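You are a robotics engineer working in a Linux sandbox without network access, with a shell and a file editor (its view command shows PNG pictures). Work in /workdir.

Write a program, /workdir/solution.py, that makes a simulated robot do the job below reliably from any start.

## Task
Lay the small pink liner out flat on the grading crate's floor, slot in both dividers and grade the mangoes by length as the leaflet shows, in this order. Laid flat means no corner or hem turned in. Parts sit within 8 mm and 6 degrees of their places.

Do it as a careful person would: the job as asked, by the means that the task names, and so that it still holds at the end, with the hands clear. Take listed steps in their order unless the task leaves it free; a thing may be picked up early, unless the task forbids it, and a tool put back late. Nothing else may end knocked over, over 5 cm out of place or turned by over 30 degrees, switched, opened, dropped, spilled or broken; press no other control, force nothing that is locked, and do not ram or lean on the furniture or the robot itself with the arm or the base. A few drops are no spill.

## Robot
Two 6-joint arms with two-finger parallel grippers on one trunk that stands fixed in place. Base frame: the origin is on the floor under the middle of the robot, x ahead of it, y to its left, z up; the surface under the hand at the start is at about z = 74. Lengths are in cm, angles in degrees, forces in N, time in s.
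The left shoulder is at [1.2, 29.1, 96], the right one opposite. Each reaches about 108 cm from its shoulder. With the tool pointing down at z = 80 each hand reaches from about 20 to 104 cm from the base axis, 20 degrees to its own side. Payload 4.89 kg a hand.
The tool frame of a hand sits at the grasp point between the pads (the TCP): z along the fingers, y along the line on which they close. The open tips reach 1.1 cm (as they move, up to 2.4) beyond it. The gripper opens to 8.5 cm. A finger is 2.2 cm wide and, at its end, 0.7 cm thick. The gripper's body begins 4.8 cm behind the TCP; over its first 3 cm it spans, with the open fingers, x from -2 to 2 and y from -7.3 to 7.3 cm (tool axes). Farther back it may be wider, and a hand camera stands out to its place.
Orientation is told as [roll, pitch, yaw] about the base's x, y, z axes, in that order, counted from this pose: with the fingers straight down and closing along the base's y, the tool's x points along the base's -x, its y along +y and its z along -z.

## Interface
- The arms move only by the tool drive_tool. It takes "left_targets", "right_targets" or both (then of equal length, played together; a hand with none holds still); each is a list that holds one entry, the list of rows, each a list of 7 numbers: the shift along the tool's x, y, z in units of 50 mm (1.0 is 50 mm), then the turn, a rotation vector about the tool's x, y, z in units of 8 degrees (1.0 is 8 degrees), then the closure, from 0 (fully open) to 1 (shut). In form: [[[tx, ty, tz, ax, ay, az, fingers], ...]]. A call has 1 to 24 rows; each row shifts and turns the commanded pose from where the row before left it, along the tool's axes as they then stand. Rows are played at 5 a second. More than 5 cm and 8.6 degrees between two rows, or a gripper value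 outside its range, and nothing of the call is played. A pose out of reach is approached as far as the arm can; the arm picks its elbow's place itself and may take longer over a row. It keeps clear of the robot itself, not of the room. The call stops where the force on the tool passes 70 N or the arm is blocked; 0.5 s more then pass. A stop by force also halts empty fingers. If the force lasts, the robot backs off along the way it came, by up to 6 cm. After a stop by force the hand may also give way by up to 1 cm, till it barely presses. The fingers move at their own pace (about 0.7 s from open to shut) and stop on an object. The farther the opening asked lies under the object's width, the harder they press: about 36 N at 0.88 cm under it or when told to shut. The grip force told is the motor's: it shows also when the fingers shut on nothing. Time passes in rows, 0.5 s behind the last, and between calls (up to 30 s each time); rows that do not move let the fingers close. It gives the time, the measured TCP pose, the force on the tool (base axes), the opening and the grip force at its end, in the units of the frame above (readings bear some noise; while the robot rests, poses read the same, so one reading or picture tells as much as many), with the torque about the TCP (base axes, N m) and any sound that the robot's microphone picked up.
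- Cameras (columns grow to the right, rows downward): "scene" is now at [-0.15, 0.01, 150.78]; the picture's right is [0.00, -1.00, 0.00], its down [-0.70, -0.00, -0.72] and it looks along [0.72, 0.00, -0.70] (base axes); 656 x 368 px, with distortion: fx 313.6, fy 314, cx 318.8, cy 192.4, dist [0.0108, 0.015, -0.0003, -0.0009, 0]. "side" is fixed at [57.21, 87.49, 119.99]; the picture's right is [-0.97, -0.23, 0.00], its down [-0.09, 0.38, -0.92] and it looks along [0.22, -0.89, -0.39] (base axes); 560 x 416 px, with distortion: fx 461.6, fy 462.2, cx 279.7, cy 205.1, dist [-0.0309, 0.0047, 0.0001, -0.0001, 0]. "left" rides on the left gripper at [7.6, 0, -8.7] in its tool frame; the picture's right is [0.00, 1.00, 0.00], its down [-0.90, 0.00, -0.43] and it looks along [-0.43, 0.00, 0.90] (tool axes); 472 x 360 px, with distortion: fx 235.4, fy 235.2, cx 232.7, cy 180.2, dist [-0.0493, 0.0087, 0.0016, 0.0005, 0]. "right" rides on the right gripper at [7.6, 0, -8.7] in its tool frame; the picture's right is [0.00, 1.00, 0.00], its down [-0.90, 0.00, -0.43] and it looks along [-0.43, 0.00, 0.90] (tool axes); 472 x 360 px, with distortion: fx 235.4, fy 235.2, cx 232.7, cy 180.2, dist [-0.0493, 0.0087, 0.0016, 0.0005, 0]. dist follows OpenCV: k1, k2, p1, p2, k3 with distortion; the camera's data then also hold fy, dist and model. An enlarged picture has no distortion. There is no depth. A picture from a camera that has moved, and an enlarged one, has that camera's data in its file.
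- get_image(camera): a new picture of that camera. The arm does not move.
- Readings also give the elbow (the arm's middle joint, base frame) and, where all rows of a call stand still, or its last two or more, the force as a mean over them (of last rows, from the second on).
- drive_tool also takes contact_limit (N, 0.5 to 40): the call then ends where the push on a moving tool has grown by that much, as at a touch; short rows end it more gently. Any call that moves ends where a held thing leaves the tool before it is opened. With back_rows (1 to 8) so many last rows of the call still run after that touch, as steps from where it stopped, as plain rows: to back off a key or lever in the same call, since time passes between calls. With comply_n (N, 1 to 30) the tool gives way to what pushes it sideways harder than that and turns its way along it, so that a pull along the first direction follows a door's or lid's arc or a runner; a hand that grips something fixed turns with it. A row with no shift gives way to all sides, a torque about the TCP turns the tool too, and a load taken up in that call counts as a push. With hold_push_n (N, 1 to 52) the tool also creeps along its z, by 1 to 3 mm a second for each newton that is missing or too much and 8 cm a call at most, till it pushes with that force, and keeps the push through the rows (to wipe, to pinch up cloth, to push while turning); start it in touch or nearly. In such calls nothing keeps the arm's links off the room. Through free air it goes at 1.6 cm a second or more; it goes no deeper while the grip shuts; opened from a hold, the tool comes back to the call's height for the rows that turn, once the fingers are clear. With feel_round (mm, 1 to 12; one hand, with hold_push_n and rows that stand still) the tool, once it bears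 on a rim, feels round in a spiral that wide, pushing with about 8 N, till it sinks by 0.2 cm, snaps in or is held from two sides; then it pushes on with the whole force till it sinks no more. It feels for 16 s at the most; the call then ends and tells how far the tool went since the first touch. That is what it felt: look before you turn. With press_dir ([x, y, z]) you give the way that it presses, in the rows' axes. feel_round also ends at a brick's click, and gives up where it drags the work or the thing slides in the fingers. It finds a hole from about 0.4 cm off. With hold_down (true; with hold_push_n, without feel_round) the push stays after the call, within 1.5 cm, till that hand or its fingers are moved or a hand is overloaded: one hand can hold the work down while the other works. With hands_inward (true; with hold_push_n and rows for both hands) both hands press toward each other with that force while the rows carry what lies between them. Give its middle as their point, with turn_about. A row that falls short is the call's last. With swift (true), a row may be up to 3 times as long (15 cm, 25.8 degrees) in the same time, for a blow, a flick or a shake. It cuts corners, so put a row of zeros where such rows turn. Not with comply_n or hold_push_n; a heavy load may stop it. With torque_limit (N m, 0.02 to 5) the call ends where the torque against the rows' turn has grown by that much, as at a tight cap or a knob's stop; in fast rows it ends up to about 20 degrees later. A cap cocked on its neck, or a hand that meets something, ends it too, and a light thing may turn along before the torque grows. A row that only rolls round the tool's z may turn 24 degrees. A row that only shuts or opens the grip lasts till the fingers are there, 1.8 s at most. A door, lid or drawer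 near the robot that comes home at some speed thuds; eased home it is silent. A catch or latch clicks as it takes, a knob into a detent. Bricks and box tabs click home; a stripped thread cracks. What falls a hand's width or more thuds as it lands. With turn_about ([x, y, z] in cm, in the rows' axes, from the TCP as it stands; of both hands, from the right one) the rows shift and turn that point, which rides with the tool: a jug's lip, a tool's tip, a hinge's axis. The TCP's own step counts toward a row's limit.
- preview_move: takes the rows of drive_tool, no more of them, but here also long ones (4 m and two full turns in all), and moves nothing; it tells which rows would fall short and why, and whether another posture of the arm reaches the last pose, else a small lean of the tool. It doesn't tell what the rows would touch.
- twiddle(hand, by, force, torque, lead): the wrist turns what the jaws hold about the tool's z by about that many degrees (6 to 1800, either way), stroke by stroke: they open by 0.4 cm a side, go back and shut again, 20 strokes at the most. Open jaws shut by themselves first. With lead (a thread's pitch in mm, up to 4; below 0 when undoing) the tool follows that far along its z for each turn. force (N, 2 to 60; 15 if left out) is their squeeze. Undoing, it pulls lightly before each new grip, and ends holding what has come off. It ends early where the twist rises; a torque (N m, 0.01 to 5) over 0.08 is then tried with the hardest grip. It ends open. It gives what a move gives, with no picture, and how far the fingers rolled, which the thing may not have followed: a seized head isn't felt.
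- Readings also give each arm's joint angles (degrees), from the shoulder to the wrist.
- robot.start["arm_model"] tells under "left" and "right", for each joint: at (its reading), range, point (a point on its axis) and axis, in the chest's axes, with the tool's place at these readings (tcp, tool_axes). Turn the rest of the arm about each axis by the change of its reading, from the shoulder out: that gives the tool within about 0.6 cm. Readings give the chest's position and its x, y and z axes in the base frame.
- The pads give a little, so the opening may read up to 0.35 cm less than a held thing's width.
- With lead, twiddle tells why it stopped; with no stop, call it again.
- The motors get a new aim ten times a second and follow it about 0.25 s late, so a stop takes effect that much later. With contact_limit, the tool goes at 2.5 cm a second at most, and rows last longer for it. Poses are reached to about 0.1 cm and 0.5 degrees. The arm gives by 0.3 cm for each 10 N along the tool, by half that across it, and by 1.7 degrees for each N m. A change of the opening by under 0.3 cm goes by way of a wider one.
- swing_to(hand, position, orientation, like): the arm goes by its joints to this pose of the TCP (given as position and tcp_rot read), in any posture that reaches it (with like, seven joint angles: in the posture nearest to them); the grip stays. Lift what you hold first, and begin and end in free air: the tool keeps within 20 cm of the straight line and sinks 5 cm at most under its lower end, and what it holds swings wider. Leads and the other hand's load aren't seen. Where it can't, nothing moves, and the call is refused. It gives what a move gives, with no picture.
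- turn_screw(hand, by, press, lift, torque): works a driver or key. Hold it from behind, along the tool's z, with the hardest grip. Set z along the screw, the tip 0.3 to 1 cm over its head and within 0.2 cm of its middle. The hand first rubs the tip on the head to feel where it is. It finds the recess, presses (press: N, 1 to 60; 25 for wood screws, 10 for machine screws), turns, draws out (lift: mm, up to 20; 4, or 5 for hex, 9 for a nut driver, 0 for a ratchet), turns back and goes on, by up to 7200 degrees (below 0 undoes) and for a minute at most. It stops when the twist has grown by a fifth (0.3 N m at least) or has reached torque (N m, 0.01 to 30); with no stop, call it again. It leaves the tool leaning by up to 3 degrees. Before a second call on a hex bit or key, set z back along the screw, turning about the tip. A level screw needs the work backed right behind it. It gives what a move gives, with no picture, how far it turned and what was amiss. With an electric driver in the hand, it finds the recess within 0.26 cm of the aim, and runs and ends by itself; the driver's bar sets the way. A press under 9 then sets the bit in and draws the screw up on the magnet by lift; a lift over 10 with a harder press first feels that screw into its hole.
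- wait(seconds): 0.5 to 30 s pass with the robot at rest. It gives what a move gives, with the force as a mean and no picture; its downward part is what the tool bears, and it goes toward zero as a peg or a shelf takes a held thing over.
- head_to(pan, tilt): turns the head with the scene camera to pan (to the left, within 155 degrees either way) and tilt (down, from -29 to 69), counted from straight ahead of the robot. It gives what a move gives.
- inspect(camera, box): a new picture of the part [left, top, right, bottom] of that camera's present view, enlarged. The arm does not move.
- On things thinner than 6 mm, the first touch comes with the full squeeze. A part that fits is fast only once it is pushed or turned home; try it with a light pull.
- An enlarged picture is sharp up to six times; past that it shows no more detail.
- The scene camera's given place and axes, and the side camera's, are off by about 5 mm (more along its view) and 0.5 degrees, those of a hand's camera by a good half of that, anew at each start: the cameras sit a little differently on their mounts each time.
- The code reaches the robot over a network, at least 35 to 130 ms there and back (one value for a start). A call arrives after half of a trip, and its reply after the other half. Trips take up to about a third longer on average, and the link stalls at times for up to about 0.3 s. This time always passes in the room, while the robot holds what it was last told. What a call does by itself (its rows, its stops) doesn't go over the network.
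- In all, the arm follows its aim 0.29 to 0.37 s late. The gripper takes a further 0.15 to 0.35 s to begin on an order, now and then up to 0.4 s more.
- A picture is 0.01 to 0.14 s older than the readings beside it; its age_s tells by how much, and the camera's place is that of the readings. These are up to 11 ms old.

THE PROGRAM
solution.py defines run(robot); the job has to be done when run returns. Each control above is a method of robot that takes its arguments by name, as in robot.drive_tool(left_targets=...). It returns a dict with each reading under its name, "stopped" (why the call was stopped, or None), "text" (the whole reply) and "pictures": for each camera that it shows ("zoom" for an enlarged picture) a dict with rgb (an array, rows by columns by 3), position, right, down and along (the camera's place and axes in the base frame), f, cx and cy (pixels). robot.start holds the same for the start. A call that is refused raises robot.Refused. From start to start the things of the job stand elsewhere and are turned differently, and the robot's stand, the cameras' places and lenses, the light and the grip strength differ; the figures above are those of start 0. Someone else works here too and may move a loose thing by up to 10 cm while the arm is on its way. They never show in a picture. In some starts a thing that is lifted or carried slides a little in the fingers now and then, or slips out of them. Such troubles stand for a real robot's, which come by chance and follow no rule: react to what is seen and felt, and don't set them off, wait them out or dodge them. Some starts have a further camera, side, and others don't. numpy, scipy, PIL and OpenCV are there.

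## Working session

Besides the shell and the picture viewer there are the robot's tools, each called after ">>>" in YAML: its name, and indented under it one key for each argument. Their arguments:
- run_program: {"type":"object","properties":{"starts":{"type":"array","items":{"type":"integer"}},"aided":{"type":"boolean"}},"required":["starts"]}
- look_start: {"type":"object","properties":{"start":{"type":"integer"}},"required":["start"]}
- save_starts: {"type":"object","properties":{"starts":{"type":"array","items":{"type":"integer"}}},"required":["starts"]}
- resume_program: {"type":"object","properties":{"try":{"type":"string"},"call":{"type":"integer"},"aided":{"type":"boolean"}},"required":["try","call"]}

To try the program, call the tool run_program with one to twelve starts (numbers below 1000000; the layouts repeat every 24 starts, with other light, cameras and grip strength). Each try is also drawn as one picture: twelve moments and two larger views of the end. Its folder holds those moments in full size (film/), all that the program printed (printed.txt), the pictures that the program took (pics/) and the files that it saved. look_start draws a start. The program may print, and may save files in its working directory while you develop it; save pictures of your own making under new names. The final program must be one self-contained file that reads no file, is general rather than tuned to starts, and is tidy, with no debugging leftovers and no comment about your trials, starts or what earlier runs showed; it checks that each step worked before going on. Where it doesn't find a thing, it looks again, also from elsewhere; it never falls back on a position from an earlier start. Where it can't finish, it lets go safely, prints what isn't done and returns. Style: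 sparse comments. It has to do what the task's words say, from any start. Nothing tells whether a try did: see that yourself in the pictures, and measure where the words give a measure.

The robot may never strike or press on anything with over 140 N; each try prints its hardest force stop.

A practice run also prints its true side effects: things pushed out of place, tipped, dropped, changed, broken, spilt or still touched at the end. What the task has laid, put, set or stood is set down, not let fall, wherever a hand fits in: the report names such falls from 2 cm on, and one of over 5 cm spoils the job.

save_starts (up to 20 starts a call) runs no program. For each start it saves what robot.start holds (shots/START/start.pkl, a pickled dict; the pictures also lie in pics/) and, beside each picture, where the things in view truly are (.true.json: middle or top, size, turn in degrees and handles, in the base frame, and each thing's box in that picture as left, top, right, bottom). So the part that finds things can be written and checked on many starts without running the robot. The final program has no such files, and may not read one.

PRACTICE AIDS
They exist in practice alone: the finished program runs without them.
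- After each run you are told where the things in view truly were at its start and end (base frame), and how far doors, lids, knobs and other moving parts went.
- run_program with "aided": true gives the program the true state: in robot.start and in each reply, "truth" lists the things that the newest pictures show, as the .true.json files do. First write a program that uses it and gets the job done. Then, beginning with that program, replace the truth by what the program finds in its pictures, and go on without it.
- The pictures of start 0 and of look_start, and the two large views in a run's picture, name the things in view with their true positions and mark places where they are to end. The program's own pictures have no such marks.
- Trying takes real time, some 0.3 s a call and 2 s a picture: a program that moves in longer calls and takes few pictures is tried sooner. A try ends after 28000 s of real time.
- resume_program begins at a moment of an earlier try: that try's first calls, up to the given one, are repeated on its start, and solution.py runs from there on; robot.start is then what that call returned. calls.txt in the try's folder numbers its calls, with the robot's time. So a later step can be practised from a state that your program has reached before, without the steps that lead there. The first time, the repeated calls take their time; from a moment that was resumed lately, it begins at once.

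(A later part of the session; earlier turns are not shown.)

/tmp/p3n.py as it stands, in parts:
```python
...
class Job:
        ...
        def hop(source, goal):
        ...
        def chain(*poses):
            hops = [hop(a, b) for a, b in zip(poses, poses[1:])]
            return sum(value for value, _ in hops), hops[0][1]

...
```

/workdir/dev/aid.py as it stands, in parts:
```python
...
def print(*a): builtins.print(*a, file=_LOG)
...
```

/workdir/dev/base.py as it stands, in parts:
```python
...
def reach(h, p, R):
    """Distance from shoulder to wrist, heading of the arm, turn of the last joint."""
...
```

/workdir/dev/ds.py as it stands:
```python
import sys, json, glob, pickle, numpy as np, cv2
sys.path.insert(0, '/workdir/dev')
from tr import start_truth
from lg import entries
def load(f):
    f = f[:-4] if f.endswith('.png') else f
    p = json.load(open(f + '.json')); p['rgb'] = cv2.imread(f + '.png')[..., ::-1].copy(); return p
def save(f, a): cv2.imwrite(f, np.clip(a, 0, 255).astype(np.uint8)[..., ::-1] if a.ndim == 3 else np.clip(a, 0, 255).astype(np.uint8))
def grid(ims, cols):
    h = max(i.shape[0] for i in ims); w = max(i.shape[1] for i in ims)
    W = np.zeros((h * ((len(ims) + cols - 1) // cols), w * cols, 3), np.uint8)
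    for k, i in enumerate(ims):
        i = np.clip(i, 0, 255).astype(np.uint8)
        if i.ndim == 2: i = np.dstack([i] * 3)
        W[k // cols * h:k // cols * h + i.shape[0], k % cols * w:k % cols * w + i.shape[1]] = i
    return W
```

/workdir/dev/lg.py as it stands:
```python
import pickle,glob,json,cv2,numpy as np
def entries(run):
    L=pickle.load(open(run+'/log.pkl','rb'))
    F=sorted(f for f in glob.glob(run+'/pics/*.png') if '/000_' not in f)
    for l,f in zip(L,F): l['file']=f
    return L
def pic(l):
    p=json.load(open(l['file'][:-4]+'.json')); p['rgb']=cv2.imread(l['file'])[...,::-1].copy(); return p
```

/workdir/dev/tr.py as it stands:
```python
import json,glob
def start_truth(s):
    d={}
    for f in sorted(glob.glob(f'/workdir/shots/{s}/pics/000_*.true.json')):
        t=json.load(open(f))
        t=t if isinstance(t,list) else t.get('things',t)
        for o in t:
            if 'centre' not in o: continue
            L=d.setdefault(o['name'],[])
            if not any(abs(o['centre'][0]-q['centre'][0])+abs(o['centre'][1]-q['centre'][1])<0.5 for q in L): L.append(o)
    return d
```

View /workdir/dev/m.png

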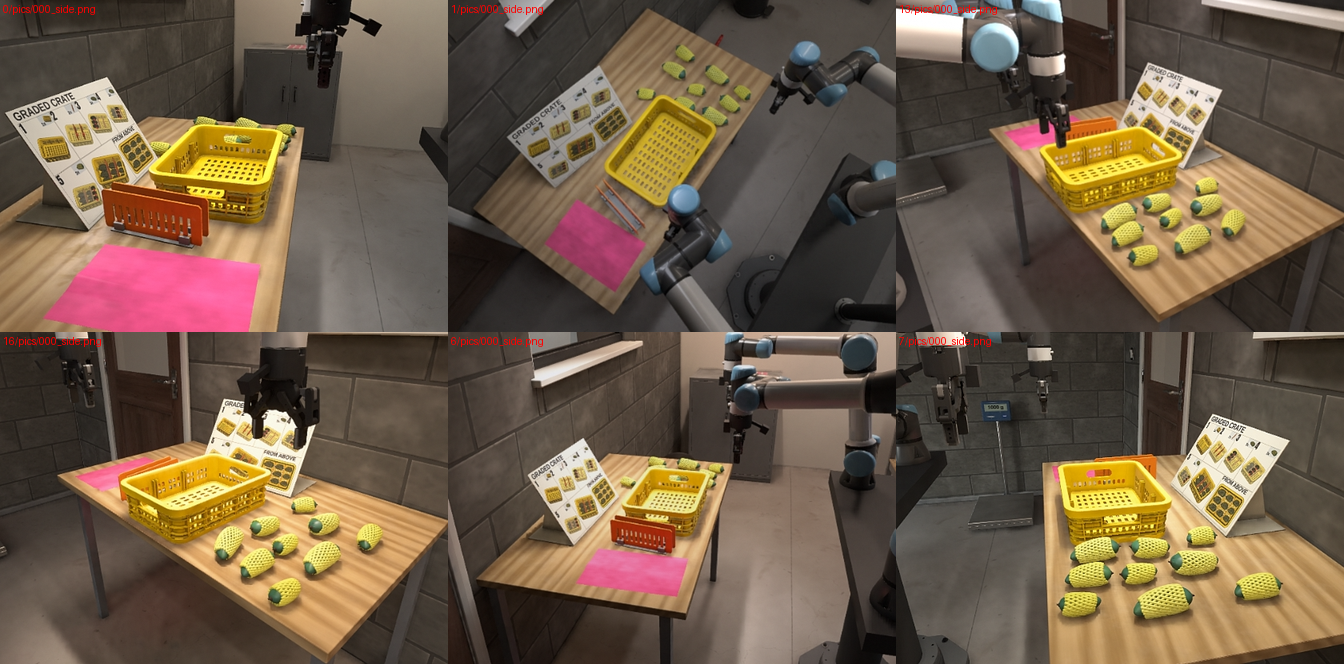

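```bash
cd /workdir; awk '/^def run\(robot\)/{c++} c==2' runs/029_start6/solution.py; cat runs/029_start6/printed.txt | head -60; tail -5 runs/029_start6/calls.txt | cut -c1-300
```

```text
def run(robot):
    job = Job(robot); arms = job.arms; eyes = job.eyes
    P = builtins.print
    arms.asked['left'] = 0
    def show(tag):
        p = eyes.picture('scene')
        l = eyes.named(p, 'liner')[0]; K = np.array(l['own_corners'])
        d = [t for t in eyes.named(p, 'crate divider') if t['centre'][1] < 0][0]
        P(tag, 'liner', K.mean(0).round(2), l['top_z'], 'div', d['centre'], d['tilt'], d['yaw'], 'tool', arms.pose('left')[:3, 3].round(2), arms.state['left_force'])
        return d
    d = show('start')
    T = shifted(arms.pose('left'), (79.55 - d['centre'][2]) * UP)
    for z in (3, 0.25):
        arms.move('left', shifted(T, z * UP), step=0.5)
        show(z)
    arms.grip('left', 2.4); show('open')
    arms.move('left', shifted(arms.pose('left'), 8 * UP), step=2); show('up')
    robot.wait(seconds=20); show('later')
start liner [83.92 -8.   74.8 ] 75.3 div [83.9, -15.9, 91.8] 1 0.0 tool [ 80.94 -15.94  95.96] [-0.3, 0.5, -0.3]
3 liner [83.92 -8.   74.8 ] 75.3 div [83.9, -15.9, 82.5] 1 0.0 tool [ 80.9  -15.9   86.64] [0.0, -0.2, -0.8]
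0.25 liner [83.92 -8.   74.8 ] 75.3 div [83.9, -15.9, 79.9] 1 0.0 tool [ 80.88 -15.9   84.03] [0.6, -0.3, -0.2]
open liner [83.98 -8.   74.8 ] 75.2 div [83.9, -15.9, 79.5] 0 0.0 tool [ 80.87 -15.91  84.04] [0.3, 0.1, 0.6]
up liner [83.98 -8.   74.8 ] 75.2 div [83.9, -15.9, 79.5] 0 0.0 tool [ 80.89 -15.89  92.01] [0.1, -0.2, -0.2]
later liner [83.98 -8.   74.8 ] 75.2 div [83.9, -15.9, 79.5] 0 0.0 tool [ 80.89 -15.89  92.01] [0.1, -0.2, -0.2]
76 160.3 s get_image
77 162.0 s drive_tool
78 162.1 s get_image
79 182.8 s wait
80 182.9 s get_image
```

```bash
cd /workdir; for r in 024_start10 025_start10 026_start13; do echo == $r; awk '/^def run\(robot\)/{c++} c==2' runs/$r/solution.py | head -50; head -30 runs/$r/printed.txt; done; grep -n -i -A6 'side effect\|fell\|dropp' runs/023_start13/*.txt | head -30; ls runs/023_start13
```

```text
== 024_start10
variant 1 77.0
long 5.45 ['0:-0.23 t6 y0.0', '20:-0.01 t6 y-0.2', '-20:-0.11 t6 y-0.2', '0:0.02 t6 y0.1', '20:0.02 t6 y0.1', '-20:-0.02 t6 y0.2']
long 5.42 ['0:0.00 t6 y0.0', '20:-0.03 t6 y0.1', '-20:-0.02 t6 y-0.0', '0:0.00 t6 y-0.1', '20:0.00 t6 y-0.1', '-20:0.03 t6 y0.0']
medium 5.05 ['0:-0.01 t6 y-0.1', '20:0.00 t6 y0.0', '-20:0.00 t6 y-0.2', '0:-0.03 t6 y0.0', '20:-0.01 t6 y-0.1', '-20:0.01 t6 y-0.2']
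medium 5.0 ['0:0.01 t6 y0.1', '20:0.02 t6 y0.1', '-20:0.00 t6 y0.0', '0:0.00 t6 y0.0', '20:0.03 t6 y0.0', '-20:-0.01 t6 y-0.1']
== 025_start10
long [ 67.8 -29. ] 
   0.20: w5.70>5.70 F2.0>2.1 z1.0 t25 fz-0.6
   0.35: w5.63>5.63 F4.1>4.1 z1.5 t6 fz-1.9
   0.50: w5.59>5.59 F6.6>6.8 z1.4 t6 fz-1.9
   0.65: w5.50>5.50 F8.6>8.7 z1.3 t5 fz-1.2
long [ 80.9 -47.2] 
   0.20: w5.63>5.63 F3.0>3.2 z1.4 t6 fz-2.5
   0.35: w5.66>5.66 F4.0>3.6 z1.4 t6 fz-1.0
   0.50: w5.55>5.55 F5.5>5.3 z1.5 t6 fz-1.9
   0.65: w5.47>5.47 F9.1>8.4 z1.6 t5 fz-0.9
medium [ 81.6 -29. ] 
   0.20: w6.45>7.60 F1.4>0.0 z0.0 t6 fz9.3
   0.35: w6.50>7.56 F1.2>0.1 z0.0 t6 fz8.8
   0.50: w6.43>7.60 F1.8>0.1 z0.0 t6 fz9.1
   0.65: w6.50>7.60 F2.0>0.1 z0.0 t6 fz8.3
medium [ 68.2 -38.8] 
   0.20: w5.22>5.22 F2.9>3.2 z1.6 t6 fz-2.4
   0.35: w5.16>5.16 F5.7>5.4 z1.3 t6 fz-0.8
   0.50: w5.12>5.12 F7.2>7.6 z1.4 t6 fz-0.7
   0.65: w5.08>5.08 F9.8>9.4 z1.4 t6 fz-1.4
short [ 79.9 -38.5] 
   0.20: w4.73>4.73 F1.9>1.9 z0.6 t30 fz-0.6
   0.35: w4.62>4.62 F4.7>4.0 z1.4 t16 fz-0.8
   0.50: w4.61>4.61 F6.6>6.4 z1.4 t16 fz-1.3
   0.65: w4.52>4.52 F8.2>8.7 z1.3 t17 fz-1.3
short [ 68.  -52.6] 
   0.20: w4.69>4.58 F1.5>0.0 z0.1 t32 fz0.2
   0.35: w4.46>4.46 F0.0>0.1 z0.2 t61 fz0.1
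   0.50: w4.37>4.33 F1.3>0.0 z0.2 t62 fz0.2
   0.65: w4.26>4.24 F2.2>1.6 z1.5 t52 fz-0.3
== 026_start13
taken
calls.txt
film
film.png
log.pkl
log.txt
pics
printed.txt
solution.py
```

```bash
cd /workdir; cat dev/e2.py; sed -n '/def carry_mango/,/def look_into_bay/p' runs/025_start10/solution.py | head -5; awk '/^def run\(robot\)/{c++} c>=2' runs/025_start10/solution.py | head; grep -n "^def run" runs/025_start10/solution.py; tail -40 runs/025_start10/solution.py
```

```text
def run(robot):
    job = Job(robot); arms = job.arms; eyes = job.eyes
    P = builtins.print
    for hand in SHOULDER: arms.rest(hand)
    eyes.scene = eyes.picture('scene'); job.crate = eyes.crate(eyes.scene, None)
    eyes.mangoes(eyes.scene, job)
    key = round(eyes.rough_dividers()[0], 0)
    V = {88: 0, 77: 1, 80: 2}[key]
    near = [m for m in job.mangoes if m.pose[0, 3] < 90]
    for k, m in enumerate(near):
        out = []
        for under in ((0.2, 0.35, 0.5, 0.65) if V < 2 else ((0.9, 1.05)[k % 2],)):
            roll = 0 if V != 1 else (20 if m.pose[1, 3] > -45 else -20) * (1 if abs(yaw_of(m.pose)) < 90 else -1)
            T = m.pose @ frame((0, 0, 0), turned('xz', (roll, 0 if abs(yaw_of(m.pose)) < 90 else 180)) @ DOWN) @ level(z=-1.35)
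            if not out: arms.travel('right', shifted(T, 7 * way_out(T)), m.grade.width + 1)
            arms.move('right', T, step=1.5)
            arms.move('right', *[(None, o) for o in np.linspace(m.grade.width + 0.3, m.grade.width - under, 6)], (None, None, 3))
            w, f, T0 = arms.width('right'), arms.state['right_gripper_force'], arms.pose('right')
            arms.move('right', shifted(T, 1.5 * UP), (None, None, 5), step=1.5)
            fz = arms.state['right_force'][2]
            t = min(eyes.named(eyes.picture('right'), 'mango'), key=lambda t: np.linalg.norm(t['centre'] - m.pose[:3, 3]))
            out.append('%.2f: w%.2f>%.2f F%.1f>%.1f z%.1f t%d fz%.1f' % (under, w, arms.width('right'), f, arms.state['right_gripper_force'], t['centre'][2] - m.pose[2, 3], t['tilt'], fz))
            arms.move('right', shifted(T0, -0.1 * UP), step=0.5)
            arms.move('right', *[(None, o) for o in np.linspace(m.grade.width, m.grade.width + 1, 4)], (None, None, 2))
        P(m.grade.name, m.pose[:2, 3], '\n   ' + '\n   '.join(out))
        arms.move('right', shifted(T, 7 * way_out(T)), step=1.5)
    def carry_mango(self, mango, hand, grasp, goal):
        arms, grade = self.arms, mango.grade
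        self.use(hand)
        taking = mango.pose @ grasp
        outward = way_out(taking)
695:def run(robot):
            self.carry_mango(mango, hand, grasp, goal)
            if self.in_crate(goal):
                self.look_into_bay(grade)
            else:
                self.eyes.mangoes(self.look('right', mango.pose[:3, 3], 24, tag='mango'), self)
            print(' now', local(self.crate, mango.pose[:3, 3]).round(2), round(wrap(yaw_of(mango.pose) - yaw_of(self.crate)), 1), self.eyes.tilt(mango), 'crate', self.crate[:2, 3].round(2))

    def grade_mangoes(self):
        self.survey()
        for grade in GRADES:
            self.fill_bay(grade)



def run(robot):
    job = Job(robot); arms = job.arms; eyes = job.eyes
    P = builtins.print
    for hand in SHOULDER: arms.rest(hand)
    eyes.scene = eyes.picture('scene'); job.crate = eyes.crate(eyes.scene, None)
    eyes.mangoes(eyes.scene, job)
    key = round(eyes.rough_dividers()[0], 0)
    V = {88: 0, 77: 1, 80: 2}[key]
    near = [m for m in job.mangoes if m.pose[0, 3] < 90]
    for k, m in enumerate(near):
        out = []
        for under in ((0.2, 0.35, 0.5, 0.65) if V < 2 else ((0.9, 1.05)[k % 2],)):
            roll = 0 if V != 1 else (20 if m.pose[1, 3] > -45 else -20) * (1 if abs(yaw_of(m.pose)) < 90 else -1)
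            T = m.pose @ frame((0, 0, 0), turned('xz', (roll, 0 if abs(yaw_of(m.pose)) < 90 else 180)) @ DOWN) @ level(z=-1.35)
            if not out: arms.travel('right', shifted(T, 7 * way_out(T)), m.grade.width + 1)
            arms.move('right', T, step=1.5)
            arms.move('right', *[(None, o) for o in np.linspace(m.grade.width + 0.3, m.grade.width - under, 6)], (None, None, 3))
            w, f, T0 = arms.width('right'), arms.state['right_gripper_force'], arms.pose('right')
            arms.move('right', shifted(T, 1.5 * UP), (None, None, 5), step=1.5)
            fz = arms.state['right_force'][2]
            t = min(eyes.named(eyes.picture('right'), 'mango'), key=lambda t: np.linalg.norm(t['centre'] - m.pose[:3, 3]))
            out.append('%.2f: w%.2f>%.2f F%.1f>%.1f z%.1f t%d fz%.1f' % (under, w, arms.width('right'), f, arms.state['right_gripper_force'], t['centre'][2] - m.pose[2, 3], t['tilt'], fz))
            arms.move('right', shifted(T0, -0.1 * UP), step=0.5)
            arms.move('right', *[(None, o) for o in np.linspace(m.grade.width, m.grade.width + 1, 4)], (None, None, 2))
        P(m.grade.name, m.pose[:2, 3], '\n   ' + '\n   '.join(out))
        arms.move('right', shifted(T, 7 * way_out(T)), step=1.5)
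```

```bash
cd /workdir; cat > dev/jumps.py <<'E'
import sys; sys.path.insert(0,'/workdir/dev')
from ds import *
import os
for r in (sys.argv[1:] or sorted(glob.glob('runs/0*'))):
    if not os.path.exists(r+'/log.pkl'): continue
    try: E=pickle.load(open(r+'/log.pkl','rb'))
    except Exception: continue
    s=int(r.split('start')[1]); T=start_truth(s%24); seen=set(); out=[]
    for i,e in enumerate(E):
        if not isinstance(e,dict) or 'truth' not in e: break
        for t in e['truth']:
            if 'centre' not in t: continue
            if t['name'] not in T: T[t['name']]=[t]
            d=min(np.hypot(*(np.array(t['centre'])-q['centre'])[:2]) for q in T[t['name']])
            C=[q for q in e['truth'] if q['name']=='grading crate'] or T['grading crate']
            incrate=np.hypot(*(np.array(t['centre'])-C[0]['centre'])[:2])<19 and t['name']!='grading crate'
            if d>1.5 and not incrate and t['centre'][2]<(88 if 'leaf' in t['name'] else 80):
                T[t['name']].append(t); out.append('%d:%s %s %.1f'%(i,e['tag'],t['name'][:9],d))
    if out: print(r[5:],out)
E
python3 dev/jumps.py
```

```text
018_start0 ['8:slid small pin 10.6', '72:mango short net 10.8']
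023_start1 ['8:slid small pin 10.6', '52:mango medium ne 15.0', '76:mango short net 11.6']
023_start11 ['8:slid small pin 10.6']
023_start13 ['8:slid small pin 10.5']
023_start19 ['8:slid small pin 10.4']Traceback (most recent call last):
  File "/workdir/dev/jumps.py", line 15, in <module>
    C=[q for q in e['truth'] if q['name']=='grading crate'] or T['grading crate']
                                                               ~^^^^^^^^^^^^^^^^^
KeyError: 'grading crate'
```

```bash
cd /workdir; sed -i "s/ or T\['grading crate'\]/ or T.get('grading crate',[dict(centre=(80,-8,0))])/" dev/jumps.py; python3 dev/jumps.py
```

```text
018_start0 ['8:slid small pin 10.6', '72:mango short net 10.8']
023_start1 ['8:slid small pin 10.6', '52:mango medium ne 15.0', '76:mango short net 11.6']
023_start11 ['8:slid small pin 10.6']
023_start13 ['8:slid small pin 10.5']
023_start19 ['8:slid small pin 10.4']
023_start6 ['8:slid small pin 10.5', '58:mango medium ne 15.8']
023_start7 ['8:slid small pin 10.9']
```

```bash
cd /workdir; cat > dev/q1.py <<'E'
"""Line the grading crate, slot in its two dividers and grade nine mangoes by length.

Lengths are in cm, angles in degrees; poses are 4x4 matrices in the base frame.
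The crate's own x runs from the bay of the long mangoes to that of the short ones.
"""
from dataclasses import dataclass, field
from itertools import chain, product

import cv2
import numpy as np
from scipy.optimize import least_squares
from scipy.spatial.transform import Rotation

TABLE, FLOOR, RIM = 74.0, 74.8, 85.0
LINER = (33.0, 21.0)
DIVIDER = (23.6, 0.4, 9.4)
SLOTS = (-3.85, 7.9)
IN_HOLDER, SEATED = 79.1, 79.55
ROWS = (-7.5, 7.7, 0.1)

FULL_OPENING = 8.54
DIVIDER_OPENING = 2.4
SPAN = 80.6
CLEAR = RIM + 7.0
CAMERA = np.array([7.6, 0.0, -8.7])
DOWN = np.diag([-1.0, 1.0, -1.0])
UP = np.array([0.0, 0.0, 1.0])
SHOULDER = {'left': np.array([6.0, 42.0, 96.0]), 'right': np.array([6.0, -42.0, 96.0])}
REST = {'left': (58.0, 42.0, 105.0), 'right': (52.0, -48.0, 105.0)}
OTHER = {'left': 'right', 'right': 'left'}


@dataclass(frozen=True)
class Grade:
    name: str
    length: float
    width: float
    height: float
    middle: float
    bay: float


GRADES = (Grade('long', 12.2, 5.8, 5.3, 2.5, -10.85),
          Grade('medium', 10.2, 5.3, 4.9, 2.3, 2.0),
          Grade('short', 8.3, 4.8, 4.5, 2.1, 12.9))


@dataclass(eq=False)
class Mango:
    grade: Grade
    pose: np.ndarray
    side: int = 1


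class Trouble(Exception):
    """A step cannot be finished."""


# ---------------------------------------------------------------- geometry

def turned(axes, angles):
    return Rotation.from_euler(axes, angles, degrees=True).as_matrix()


def frame(position=(0, 0, 0), rotation=np.eye(3)):
    pose = np.eye(4)
    pose[:3, :3], pose[:3, 3] = rotation, position
    return pose


def level(x=0.0, y=0.0, z=0.0, yaw=0.0):
    return frame((x, y, z), turned('z', yaw))


def tool(position, roll=0.0, pitch=0.0, yaw=0.0):
    return frame(position, turned('xyz', (roll, pitch, yaw)) @ DOWN)


def shifted(pose, by):
    return frame(pose[:3, 3] + by, pose[:3, :3])


def at_height(pose, z):
    return shifted(pose, (z - pose[2, 3]) * UP)


def place(pose, points):
    return np.asarray(points) @ pose[:3, :3].T + pose[:3, 3]


def local(pose, points):
    return (np.asarray(points) - pose[:3, 3]) @ pose[:3, :3]


def wrap(angle, period=360.0):
    return (angle + period / 2) % period - period / 2


def yaw_of(pose):
    return np.degrees(np.arctan2(pose[1, 0], pose[0, 0]))


def facing(pose, yaw):
    """The pose, turned half round if that brings it nearer to the yaw."""
    return pose if abs(wrap(yaw_of(pose) - yaw)) <= 90 else pose @ level(yaw=180)


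def apart(a, b):
    return np.hypot(*(a[:2, 3] - b[:2, 3]))


def agree(a, b, shift, turn):
    return apart(a, b) < shift and abs(wrap(yaw_of(a) - yaw_of(b))) < turn


def unit(v):
    return v / np.linalg.norm(v, axis=-1, keepdims=True)


def box(length, width, height=0.0):
    return np.array(list(product((-0.5, 0.5), repeat=3))) * (length, width, height)


# ---------------------------------------------------------------- reach

def arm_state(hand, poses):
    """Shoulder-to-wrist distance, heading of the arm and angle of the last joint."""
    axis = poses[..., :3, 2]
    wrist = poses[..., :3, 3] - 24.21 * axis - SHOULDER[hand]
    offset = np.arcsin(np.minimum(1.0, 13.35 / np.hypot(wrist[..., 0], wrist[..., 1])))
    heading = np.arctan2(wrist[..., 1], wrist[..., 0]) + np.sign(SHOULDER[hand][1]) * offset
    cos, sin = np.cos(heading), np.sin(heading)
    link = unit(np.cross(axis, np.stack([-sin, cos, 0 * sin], -1)))
    joint = wrist - 10.0 * link
    span = np.hypot(joint[..., 0] * cos + joint[..., 1] * sin, joint[..., 2])
    last = np.arctan2(-(poses[..., :3, 1] * link).sum(-1), -(poses[..., :3, 0] * link).sum(-1))
    return span, np.degrees(heading), np.degrees(last)


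def reachable(hand, poses):
    span, _, last = arm_state(hand, poses)
    return (span < SPAN) & (np.abs(last) < 170)


def homeward(hand, point):
    return unit((SHOULDER[hand] - point) * (1, 1, 0))


def raised(hand, pose):
    """The pose at travelling height, drawn in toward the shoulder if it is out of reach there."""
    pose = at_height(pose, max(pose[2, 3], CLEAR))
    return shifted(pose, 1.1 * max(0.0, arm_state(hand, pose)[0] - SPAN) * homeward(hand, pose[:3, 3]))


def leaning(position, lean, twist):
    """Tool pose turned about the vertical and then leant over by a horizontal rotation vector."""
    return frame(position, Rotation.from_rotvec((*lean, 0), degrees=True).as_matrix() @ turned('z', twist) @ DOWN)


def unwound(hand, pose):
    """Position, lean and twist of a tool pose, the twist within the wrist's own range."""
    lean = np.cross(pose[:3, 2], UP)[:2]
    lean = lean * np.degrees(np.arccos(min(1.0, -pose[2, 2]))) / max(np.linalg.norm(lean), 1e-9)
    twist = yaw_of(DOWN @ leaning((0, 0, 0), lean, 0)[:3, :3].T @ pose[:3, :3] @ DOWN)
    _, heading, last = arm_state(hand, pose)
    return np.r_[pose[:3, 3], lean, heading + last + wrap(twist - heading - last)]


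def view_pose(hand, target, distance, yaws, back, least_lean=0):
    """A reachable pose that aims the hand's camera at the target, leaning back no more than it must."""
    for lean, yaw in product(range(least_lean, 70, 3), yaws):
        tipped = Rotation.from_rotvec(lean * np.cross(UP, back), degrees=True).as_matrix()
        rotation = tipped @ turned('yz', (12, yaw)) @ DOWN
        pose = frame(target + distance * tipped @ UP - rotation @ CAMERA, rotation)
        pose = at_height(pose, max(pose[2, 3], CLEAR - 1))
        if reachable(hand, pose):
            return pose
    return None


# ---------------------------------------------------------------- clearance

def fingertip(opening):
    """How far the fingers reach beyond the tool point."""
    return np.sqrt(5.75 ** 2 - (opening / 2 - 0.57) ** 2) - 3.3


def finger_outline(opening):
    """Half depth, y and z along the outside of a finger, from its tip to its knuckle."""
    pad, tip, shut = opening / 2, fingertip(opening), 1 - opening / FULL_OPENING
    finger = [(1.1, pad + out, tip - up) for out, up in ((0, 0), (0.75, 0), (1.0, 1), (1.3, 2))]
    finger += [(1.5, pad + 2.1, tip - 3.5)]
    joint, knuckle = (1.9, pad + 3.15, tip - 4.8), (1.9, 6.8 - 0.7 * shut ** 2, 2.4 * shut - 9.2)
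    return np.vstack([finger, np.linspace(joint, knuckle, 4)])


def hand_points(opening):
    points = [(k * half, side * y, z) for half, y, z in finger_outline(opening)
              for k in (-1, 0, 1) for side in (-1, 1)]
    points += [(3.75 * np.cos(a), 3.75 * np.sin(a), z)
               for a in np.linspace(0, 2 * np.pi, 16, endpoint=False) for z in (-7, -10)]
    points += list(product((-5.9, -4.8, 6.3, 7.4, 8.5, 9.5), (-1.4, 1.4), (-8.4,)))
    points += list(product((-5.9, 9.5), (-1.4, 1.4), (-10, -12)))
    return np.array(points)


def rounded_distance(x, y, half_x, half_y, radius):
    dx, dy = np.abs(x) - half_x + radius, np.abs(y) - half_y + radius
    return np.hypot(np.maximum(dx, 0), np.maximum(dy, 0)) + np.minimum(np.maximum(dx, dy), 0) - radius


def crate_distance(crate, points):
    x, y, z = np.moveaxis(local(crate, points), -1, 0)
    flare = 0.07 * (np.minimum(z, RIM) - RIM)
    inside = rounded_distance(x, y, 18.4 + flare, 12.7 + flare, 2.9)
    outside = rounded_distance(x, y, 20.2, 14.5, 4.4)
    side, above = np.maximum(-inside, outside), z - RIM
    wall = np.hypot(np.maximum(side, 0), np.maximum(above, 0)) + np.minimum(np.maximum(side, above), 0)
    return np.minimum(wall, np.maximum(outside, z - FLOOR))


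def divider_distance(pose, points):
    d = np.abs(local(pose, points)) - np.array(DIVIDER) / 2 - (0, 0.25, 0)
    return np.linalg.norm(np.maximum(d, 0), axis=-1) + np.minimum(d.max(-1), 0)


def mango_distance(mango, points):
    grade = mango.grade
    x, y, z = np.moveaxis(local(mango.pose, points), -1, 0)
    x = np.maximum(np.abs(x) - (grade.length - grade.width) / 2, 0)
    return np.sqrt(x ** 2 + y ** 2 + z ** 2) - grade.width / 2


@dataclass
class Scene:
    """What is known to stand on the table."""
    crate: np.ndarray = None
    slotted: list = field(default_factory=list)
    spare: list = field(default_factory=list)
    mangoes: list = field(default_factory=list)
    spots: list = field(default_factory=list)

    def slot(self, x):
        return self.crate @ level(x, 0, SEATED, 90)

    def berth(self, grade, row):
        return self.crate @ level(grade.bay, row, FLOOR + grade.middle)

    def in_crate(self, pose):
        x, y, _ = local(self.crate, pose[:3, 3])
        return abs(x) < 20.2 and abs(y) < 14.5

    def of(self, grade):
        return [mango for mango in self.mangoes if mango.grade is grade]

    def move_crate(self, pose):
        for mango in self.mangoes:
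            if self.in_crate(mango.pose):
                mango.pose = pose @ np.linalg.inv(self.crate) @ mango.pose
        self.crate = pose

    def around(self, pose, without=None):
        """The part of the scene that a hand at the pose could touch."""
        return Scene(self.crate, [x for x in self.slotted if apart(self.slot(x), pose) < 29],
                     [divider for divider in self.spare if apart(divider, pose) < 29],
                     [mango for mango in self.mangoes if mango is not without and apart(mango.pose, pose) < 19])

    def distance(self, points):
        found = [points[..., 2] - TABLE, crate_distance(self.crate, points)]
        found += [divider_distance(pose, points) for pose in chain(map(self.slot, self.slotted), self.spare)]
        found += [mango_distance(mango, points) for mango in self.mangoes]
        return np.min(found, axis=0)


def way_out(poses):
    """Upward direction that keeps the open pads sliding in their own plane."""
    across = poses[..., :3, 1]
    return unit(UP - across[..., 2:] * across)


def clearances(hand, poses, opening, scene, top):
    """Least gap around the open hand at each pose and on its way up to the top; -1 where out of reach."""
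    above = poses.copy()
    above[:, 2, 3] = top
    gaps = np.where(reachable(hand, poses) & reachable(hand, above), np.inf, -1.0)
    shape, outward = hand_points(opening), way_out(poses)
    for lift, along in ((0, UP), (2, outward), (4.5, outward), (2.5, UP), (5, UP)):
        live = gaps > -0.3
        if live.any():
            origins = (poses[:, :3, 3] + lift * along)[live]
            points = shape @ poses[live, :3, :3].transpose(0, 2, 1) + origins[:, None]
            gaps[live] = np.minimum(gaps[live], scene.distance(points).min(1))
    return gaps


# ---------------------------------------------------------------- planning

@dataclass
class Hop:
    """One pick and place; the grasp is the tool's pose in the carried thing's frame."""
    value: float
    hand: str
    grasp: np.ndarray
    goal: np.ndarray


def best_of(options):
    return max(options, key=lambda hop: hop.value)


def best_hop(hand, grasps, costs, gaps, source, goal):
    wrist = np.abs(arm_state(hand, source @ grasps)[2]) + np.abs(arm_state(hand, goal @ grasps)[2])
    values = np.minimum(gaps, 0.5) - 1.5 * (gaps < 0.05) - 0.75 - costs - 0.0003 * wrist
    values[gaps <= -0.3] = -np.inf
    return Hop(values.max(), hand, grasps[values.argmax()], goal)


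def divider_hop(scene, hand, source, slot):
    options = list(product((0, 180), range(-25, 26, 5), range(-4, 5)))
    grasps = np.array([frame((along, 0, DIVIDER[2] / 2 - 0.4), turned('yz', (pitch, flip)) @ DOWN)
                       for flip, pitch, along in options])
    costs = np.array([0.006 * abs(pitch) + 0.04 * abs(along) for _, pitch, along in options])
    taking, *putting = [clearances(hand, pose @ grasps, DIVIDER_OPENING, scene, CLEAR + 4.5)
                        for pose in (source, scene.slot(slot), scene.slot(slot) @ level(yaw=180))]
    return best_of(best_hop(hand, grasps, costs, np.minimum(taking, gaps), source, scene.slot(slot) @ level(yaw=turn))
                   for gaps, turn in zip(putting, (0, 180)))


class MangoPlanner:
    """Finds how to bring a mango to its row, by way of the bay's middle or a free spot if need be."""

    def __init__(self, scene, mango, setbacks=0):
        self.scene, self.mango, self.known = scene, mango, {}
        options = [option for option in product((0, 180), range(-24, 25, 4), range(-54, 55, 6), (1.4, 1.0, 0.6))
                   if abs(option[1]) < 13 or abs(option[2]) < 25]
        flip, roll, pitch, depth = np.transpose(options)
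        self.grasps = np.tile(np.eye(4), (len(options), 1, 1))
        self.grasps[:, :3, :3] = turned('yxz', np.c_[pitch, roll, flip]) @ DOWN
        self.grasps[:, :3, 3] = (depth - fingertip(mango.grade.width - 0.3))[:, None] * self.grasps[:, :3, 2]
        self.costs = 0.004 * (np.abs(roll) + np.abs(pitch)) + 0.15 * (1.4 - depth) ** 2
        self.costs += 0.2 * setbacks * np.random.default_rng(setbacks).random(len(options))

    def opening(self, pose):
        return self.mango.grade.width + (0.5 if self.scene.in_crate(pose) else 1.0)

    def gaps(self, hand, pose):
        key = hand, pose.tobytes()
        if key not in self.known:
            top = CLEAR if self.scene.in_crate(pose) else RIM
            self.known[key] = clearances(hand, pose @ self.grasps, self.opening(pose),
                                         self.scene.around(pose, self.mango), top)
        return self.known[key]

    def first_hop(self, *goals):
        """The first of the hops through these poses, valued for them all."""
        hops = []
        for source, goal in zip((self.mango.pose, *goals), goals):
            hops.append(best_of(best_hop(hand, self.grasps, self.costs + 0.05 * (hand == 'left'),
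                                         np.minimum(self.gaps(hand, source), self.gaps(hand, goal)), source, goal)
                                for hand in SHOULDER))
        hops[0].value = sum(hop.value for hop in hops)
        return hops[0]

    def room(self, pose):
        grade = self.mango.grade
        spine = np.outer(np.linspace(-0.5, 0.5, 5), (grade.length - grade.width, 0, 0))
        others = self.scene.around(pose, self.mango)
        return others.distance(place(at_height(pose, FLOOR + 4), spine)).min() - grade.width / 2

    def free_spots(self):
        for turn in (0, 60, -60, 120, -120):
            poses = [level(*spot, TABLE + self.mango.grade.middle, yaw_of(self.mango.pose) + turn)
                     for spot in self.scene.spots]
            yield from (pose for pose in sorted(poses, key=self.room)[-2:] if self.room(pose) > 0.6)

    def plan(self, row):
        goal, stage = (self.scene.berth(self.mango.grade, y) for y in (row, 0.55 * row))
        ways = [(goal,)]
        if abs(row) > 1 and apart(self.mango.pose, stage) > 1.5 and self.room(stage) > 0:
            ways.append((stage, goal))
        hops = [self.first_hop(*way) for way in ways]
        if best_of(hops).value < -0.9:
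            hops += [self.first_hop(spot, *way) for spot, way in product(self.free_spots(), ways)]
        return best_of(hops)


def next_moves(scene, grade):
    """(mango, row) pairs to choose from for this grade's bay; none when it is filled."""
    own = scene.of(grade)
    inside = [mango for mango in own if scene.in_crate(mango.pose)]
    shift, turn = (0.45, 3.5) if len(inside) < len(ROWS) else (0.6, 4.5)
    sitting = {row: mango for row, mango in product(ROWS, inside)
               if agree(mango.pose, scene.berth(grade, row), shift, turn)}
    rows = [row for row in ROWS if row not in sitting]
    astray = [mango for mango in inside if mango not in sitting.values()]
    if astray and rows:
        return [(mango, min(rows, key=lambda row: apart(mango.pose, scene.berth(grade, row)))) for mango in astray]
    # The side rows go first, while the hand has room to lean over the middle.
    return list(product([mango for mango in own if mango not in inside], [row for row in rows if abs(row) > 1] or rows))


# ---------------------------------------------------------------- arms

class Arms:
    def __init__(self, robot):
        self.robot, self.state = robot, robot.start
        self.asked = {hand: min(self.width(hand), FULL_OPENING) for hand in SHOULDER}

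    def pose(self, hand):
        return tool(self.state[hand + '_position'], *self.state[hand + '_tcp_rot'])

    def width(self, hand):
        return self.state[hand + '_gripper_width']

    def squeeze(self, hand):
        return self.state[hand + '_gripper_force']

    def holds(self, hand):
        return self.squeeze(hand) > 1.5 and self.width(hand) > 0.08

    def miss(self, hand, goal):
        return np.linalg.norm(self.pose(hand)[:3, 3] - goal[:3, 3])

    def stations(self, hand, way, step, turn):
        here, opening, stations = self.pose(hand), self.asked[hand], []
        for leg in way:
            goal, wanted, least = (*leg, 1)[:3] if isinstance(leg, tuple) else (leg, None, 1)
            goal = here if goal is None else goal
            opening = opening if wanted is None else wanted
            start, end = unwound(hand, here), unwound(hand, goal)
            count = max(least, np.linalg.norm((end - start)[:3]) / step, np.linalg.norm((end - start)[3:]) / turn)
            stations += [(leaning(v[:3], v[3:5], v[5]), opening)
                         for v in np.linspace(start, end, int(np.ceil(count)) + 1)[1:]]
            here = goal
        return stations

    def move(self, hand, *way, step=4.0, turn=6.5, **limits):
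        """Follow poses or (pose, opening[, least rows]), where None keeps; True unless the arm was stopped."""
        stations = self.stations(hand, way, step, turn)
        for first in range(0, len(stations), 24):
            here, rows = self.pose(hand), []
            for pose, opening in stations[first:first + 24]:
                change = np.linalg.inv(here) @ pose
                shift, spin = change[:3, 3], Rotation.from_matrix(change[:3, :3]).as_rotvec(degrees=True)
                if np.linalg.norm(shift) > 4.99 or np.linalg.norm(spin) > 8.5:
                    return False
                rows.append([float(v) for v in (*shift / 5, *spin / 8, np.clip(1 - opening / FULL_OPENING, 0, 1))])
                here = pose
            self.state = self.robot.drive_tool(**{hand + '_targets': [rows]}, **limits)
            self.asked[hand] = opening
            if self.state['stopped']:
                return False
        return True

    def travel(self, hand, goal, opening=None, step=4.0):
        """Go up, across and down to a pose; True if it was reached."""
        here = self.pose(hand)
        way = [raised(hand, here)] if here[2, 3] < CLEAR - 1.5 else []
        if not self.move(hand, *way, (raised(hand, goal), opening), (goal, None, 2), step=step):
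            return False
        if self.miss(hand, goal) > 0.3:
            self.move(hand, (goal, None, 2))
        return self.miss(hand, goal) < 1.0

    def touch(self, hand, goal, force, step=0.5):
        """Move toward a pose till something is felt; gives the way that is left."""
        self.move(hand, goal, step=step, contact_limit=force)
        return self.miss(hand, goal)

    def grip(self, hand, opening, rows=1):
        openings = np.linspace(self.asked[hand], opening, rows + 1)[1:]
        self.move(hand, *[(None, value) for value in openings], (None, None, 3))

    def grip_softly(self, hand, width):
        """Close on a tender thing just enough to carry it; False if nothing is there."""
        self.grip(hand, width - 0.2, 6)
        for _ in range(3):
            if self.squeeze(hand) < 4.5:
                self.grip(hand, self.asked[hand] - 0.32, 3)
        return self.holds(hand)

    def back_out(self, hand, by=5.0):
        here = self.pose(hand)
        self.move(hand, shifted(here, by * way_out(here)), step=1.5)

    def rest(self, hand):
        if self.miss(hand, tool(REST[hand])) > 1.0:
            self.travel(hand, tool(REST[hand]))

    def make_room(self, hand):
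        """Take the other arm away, unless it is well out on its own side."""
        if -45 < self.pose(OTHER[hand])[1, 3] < 28:
            self.rest(OTHER[hand])

    def let_go(self, hand):
        """Lower whatever the hand holds till it bears, and open."""
        if self.holds(hand):
            self.touch(hand, at_height(self.pose(hand), TABLE + 2.5), 3)
            self.grip(hand, min(self.width(hand) + 1.5, FULL_OPENING), 5)
            self.back_out(hand)
E
cat > dev/dry.py <<'E'
import sys, time; sys.path.insert(0,'/workdir/dev')
from tr import start_truth
exec(open('/workdir/dev/q1.py').read())
CR={13:(80.1,-17.8,-5),16:(80.1,-4.1,-179)}
import json
for s in ([int(a) for a in sys.argv[1:]] or range(24)):
    T=start_truth(s); t=json.load(open(f'/workdir/shots/{s}/pics/000_scene.true.json')); t=t if isinstance(t,list) else t.get('things',t)
    f=[o for o in t if o['name']=="grading crate's floor"]
    C=level(*f[0]['top'][:2],0,f[0]['yaw']) if f else level(*CR[s][:2],0,CR[s][2])
    sc=Scene(C); out=[]; t0=time.time()
    sc.mangoes=[Mango(g,level(*m['centre'][:2],TABLE+g.middle,m['yaw'])) for g in GRADES for m in T[g.name+' netted mango']]
    D=[level(*d['centre'],d['yaw']) for d in T['crate divider']]
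    far,near=sorted(SLOTS,key=lambda x:-apart(sc.slot(x),level(*SHOULDER['left'])))
    sc.spare=[D[0]]; h=divider_hop(sc,'left',D[1],far); out.append('D%.1f'%h.value)
    if h.value<-1.5: out.append('(%.1f %.1f)'%(divider_hop(sc,'left',D[1],near).value,divider_hop(sc,'right',sc.slot(near),far).value))
    sc.spare=[]; sc.slotted=[far]; out.append('D%.1f'%divider_hop(sc,'left',D[0],near).value); sc.slotted=[far,near]
    mids={tuple((a.pose[:2,3]+b.pose[:2,3])/2) for a in sc.mangoes for b in sc.mangoes}
    sc.spots=[p for p in mids if reachable('right',tool((*p,CLEAR)))]
    for g in GRADES:
        out.append('|')
        for _ in range(12):
            mv=next_moves(sc,g)
            if not mv: break
            P={m:MangoPlanner(sc,m) for m,_ in mv}
            h,m=max(((P[m].plan(r),m) for m,r in mv),key=lambda o:o[0].value)
            gap=min(P[m].gaps(h.hand,p)[(P[m].grasps==h.grasp).all((1,2))][0] for p in (m.pose,h.goal))
            out.append('%s%s%.1f/%.1f'%('' if sc.in_crate(h.goal) else 'T','L' if h.hand=='left' else '',h.value,gap))
            if not np.isfinite(h.value): out.append('FAIL %s'%m.pose[:2,3]); break
            m.pose=h.goal
    print(s,' '.join(out),'%.0fs'%(time.time()-t0))
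E
(python3 dev/dry.py $(seq 0 11) > /tmp/a.txt 2>&1 &  python3 dev/dry.py $(seq 12 23) > /tmp/b.txt 2>&1; wait); cat /tmp/a.txt /tmp/b.txt
```

```text
0 D-0.3 D-0.3 | -0.5/0.6 -0.5/0.5 -0.5/0.4 | -0.5/0.6 -0.5/0.6 -0.3/0.7 | -0.4/0.7 -0.5/0.5 T-0.7/0.6 -0.3/0.8 10s
1 D-0.9 D-0.3 | -0.5/0.7 -0.6/0.4 -0.5/0.4 | -0.5/0.6 T-0.8/1.0 -0.5/0.6 T-1.1/0.1 -0.3/0.8 | -0.4/0.7 -0.5/0.5 -0.7/0.3 15s
2 D-0.6 D-0.3 | -0.6/0.4 -1.1/1.0 L-0.8/0.2 T-1.0/0.4 -0.6/0.4 | -0.5/0.6 T-0.8/1.0 -0.5/0.6 T-0.6/0.5 -0.3/0.8 | -0.4/0.7 -0.5/0.5 T-0.7/0.5 -0.3/0.8 15s
3 D-0.5 D-0.3 | -0.5/0.7 -0.8/0.6 -0.5/0.5 -0.8/0.1 | -0.5/0.6 T-0.8/0.6 -0.5/0.6 -0.9/0.1 | -0.4/0.7 -0.5/0.5 -0.4/0.7 15s
4 D-0.6 D-0.3 | -0.6/0.4 -1.1/1.2 L-0.8/0.2 -0.7/0.3 | -0.5/0.6 -0.7/0.2 T-0.6/0.9 -0.3/0.8 | -0.4/0.7 -0.5/0.5 T-0.6/0.7 -0.3/0.8 19s
5 D-0.6 D-0.3 | -0.6/0.4 -1.1/1.2 L-0.8/0.2 T-1.1/0.4 -0.6/0.4 | -0.5/0.6 T-0.8/0.9 -0.5/0.6 T-0.8/0.4 -0.3/0.8 | -0.4/0.7 -0.5/0.5 T-0.7/0.5 -0.3/0.8 19s
6 D-0.9 D-0.3 | -0.5/0.5 -0.5/0.5 -0.8/0.1 | -0.5/0.6 T-0.8/0.6 -0.4/0.6 T-0.6/0.9 -0.3/0.8 | -0.4/0.7 -0.5/0.5 T-3.0/-0.1 -0.3/0.8 14s
7 D-0.9 D-0.3 | -0.5/0.7 -0.5/0.5 T-0.9/0.4 -0.3/0.5 | -0.5/0.6 -0.6/0.4 T-0.6/0.9 -0.3/0.8 | -0.4/0.7 -0.5/0.5 -0.6/0.3 11s
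8 D-0.9 D-0.3 | -0.5/0.7 -0.5/0.5 -0.5/0.4 | -0.5/0.6 -0.5/0.5 -0.3/0.7 | -0.4/0.7 -0.5/0.5 -0.3/0.8 7s
9 D-0.6 D-0.3 | -0.6/0.4 T-1.0/0.5 L-0.6/0.4 -0.6/0.4 | -0.5/0.6 T-0.7/0.6 -0.4/0.6 T-0.7/0.6 -0.3/0.8 | -0.4/0.7 -0.5/0.5 T-0.6/0.6 -0.3/0.8 18s
10 D-0.3 D-0.3 | -0.5/0.5 -0.7/0.3 T-0.7/0.7 -0.3/0.5 | -0.5/0.5 -0.5/0.6 T-0.6/0.8 -0.3/0.8 | -0.4/0.7 -0.5/0.5 T-0.6/0.6 -0.3/0.8 16s
11 D-0.9 D-0.3 | -0.5/0.5 -0.5/0.5 -0.9/0.1 | -0.5/0.6 -0.6/0.4 T-0.6/0.9 -0.3/0.8 | -0.4/0.7 -0.5/0.5 T-0.7/0.7 -0.3/0.8 11s
12 D-0.5 D-0.3 | -0.5/0.7 -0.5/0.5 T-0.8/0.5 -0.4/0.5 | -0.5/0.6 -0.8/0.8 -0.5/0.6 -0.3/0.7 | -0.4/0.7 -0.5/0.5 -0.4/0.8 8s
13 D-inf (-0.6 -0.3) D-0.4 | -0.4/0.7 -0.5/0.5 -0.3/0.5 | -0.4/0.6 -0.7/1.1 -0.4/0.6 -0.3/0.6 | -0.7/0.3 -0.7/0.2 -0.7/0.2 6s
14 D-0.6 D-0.3 | -0.6/0.4 -1.1/1.2 L-0.8/0.2 T-1.4/0.1 -0.6/0.4 | -0.5/0.6 -0.7/0.2 T-0.7/0.6 -0.3/0.8 | -0.4/0.7 -0.5/0.5 T-0.7/0.5 -0.3/0.8 16s
15 D-0.3 D-0.3 | -0.5/0.5 -0.5/0.6 T-0.9/0.5 -0.4/0.5 | -0.5/0.6 -0.5/0.6 -0.3/0.8 | -0.4/0.7 -0.5/0.5 -0.4/0.8 10s
16 D-0.5 D-0.3 | -0.5/0.5 -0.7/0.3 -0.4/0.5 | -0.4/0.6 -0.5/0.6 -0.3/0.7 | -0.4/0.7 -0.4/0.5 -0.8/0.2 9s
17 D-0.7 D-0.3 | -0.6/0.4 -1.1/1.0 L-0.8/0.2 T-1.0/0.4 -0.6/0.4 | -0.5/0.6 T-0.9/0.5 -0.5/0.6 T-0.8/0.4 -0.3/0.8 | -0.4/0.7 -0.5/0.5 T-0.7/0.5 -0.3/0.8 16s
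18 D-0.3 D-0.3 | -0.5/0.6 -0.5/0.5 T-0.8/0.5 -0.4/0.5 | -0.4/0.6 -0.5/0.6 -0.3/0.8 | -0.4/0.7 -0.5/0.5 T-0.6/0.7 -0.3/0.8 13s
19 D-0.9 D-0.3 | -0.5/0.5 -0.6/0.5 -0.5/0.4 | -0.5/0.6 -0.5/0.6 -0.3/0.7 | -0.4/0.7 -0.5/0.5 T-0.6/0.7 -0.3/0.8 11s
20 D-0.3 D-0.3 | -0.5/0.5 -0.7/0.2 -0.3/0.5 | -0.5/0.6 -0.5/0.5 -0.3/0.7 | -0.4/0.7 -0.5/0.5 -0.3/0.8 7s
21 D-0.3 D-0.3 | -0.5/0.6 -0.5/0.5 -0.3/0.5 | -0.5/0.6 -0.5/0.5 T-0.8/0.4 -0.3/0.8 | -0.4/0.7 -0.5/0.5 -0.3/0.8 11s
22 D-0.5 D-0.3 | -0.5/0.5 -0.5/0.5 T-0.8/0.5 -0.3/0.5 | -0.5/0.6 -0.5/0.6 -0.3/0.6 | -0.4/0.7 -0.5/0.5 -0.4/0.8 9s
23 D-0.4 D-0.3 | -0.5/0.5 -0.5/0.6 T-0.7/0.7 -0.3/0.5 | -0.5/0.6 -0.5/0.5 T-0.7/0.5 -0.3/0.8 | -0.4/0.7 -0.5/0.5 -0.7/0.3 14s
```

```bash
cd /workdir; python3 - <<'E'
s=open('dev/q1.py').read()
s=s.replace("values = np.minimum(gaps, 0.5) - 1.5 * (gaps < 0.05) - 0.75 - costs - 0.0003 * wrist","values = np.minimum(gaps, 0.5) + 4 * np.minimum(gaps - 0.25, 0) - 0.75 - costs - 0.0003 * wrist")
open('dev/q1.py','w').write(s)
exec(s)
sc=Scene(level(84,-8,0,-90)); m=Mango(GRADES[2],level(108.6,-28.1,76.1,-21)); sc.mangoes=[m]
P=MangoPlanner(sc,m); G=m.pose@P.grasps
sp=arm_state('right',G)[0]; g=P.gaps('right',m.pose)
for i in np.argsort(-g)[:8]:
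    pts=place(G[i],hand_points(5.8)); k=sc.distance(pts).argmin()
    print(Rotation.from_matrix(P.grasps[i,:3,:3]@DOWN).as_euler('yxz',degrees=True).round(),P.grasps[i,:3,3].round(2),g[i].round(2),sp[i].round(1),arm_state('right',at_height(G[i],85))[0].round(1),hand_points(5.8)[k],pts[k].round(1))
E
```

```text
[ 24. -24. 180.] [-0.65 -0.59  1.33] -0.09 80.3 80.3 [-1.1         3.65        1.95676707] [106.7 -30.6  73.9]
[ 24. -24. 180.] [-0.49 -0.45  1.  ] -0.43 80.5 80.5 [-1.1         3.65        1.95676707] [106.9 -30.5  73.6]
[ 36.  -8. 180.] [-0.7  -0.14  0.96] -0.55 80.3 80.1 [ -5.9   1.4 -10. ] [ 97.2 -26.1  81.4]
[ 36. -12. 180.] [-0.94 -0.27  1.27] -0.67 79.5 79.3 [ -5.9  -1.4 -10. ] [ 97.8 -23.8  82.2]
[ 36.  -8. 180.] [-0.47 -0.09  0.64] -0.76 80.5 80.4 [ -5.9   1.4 -12. ] [ 96.3 -25.9  82.7]
[ 36.  -8. 180.] [-0.94 -0.18  1.28] -0.76 80.0 79.9 [ -5.9   1.4 -10. ] [ 97.  -26.   81.8]
[ 48. -12. 180.] [-1.19 -0.22  1.05] -0.78 78.2 77.6 [ -5.9  -1.4 -10. ] [ 97.1 -23.   79.7]
[ 42. -12. 180.] [-0.53 -0.12  0.58] -0.78 79.2 78.8 [ -5.9   1.4 -10. ] [ 97.  -26.   79.8]
```

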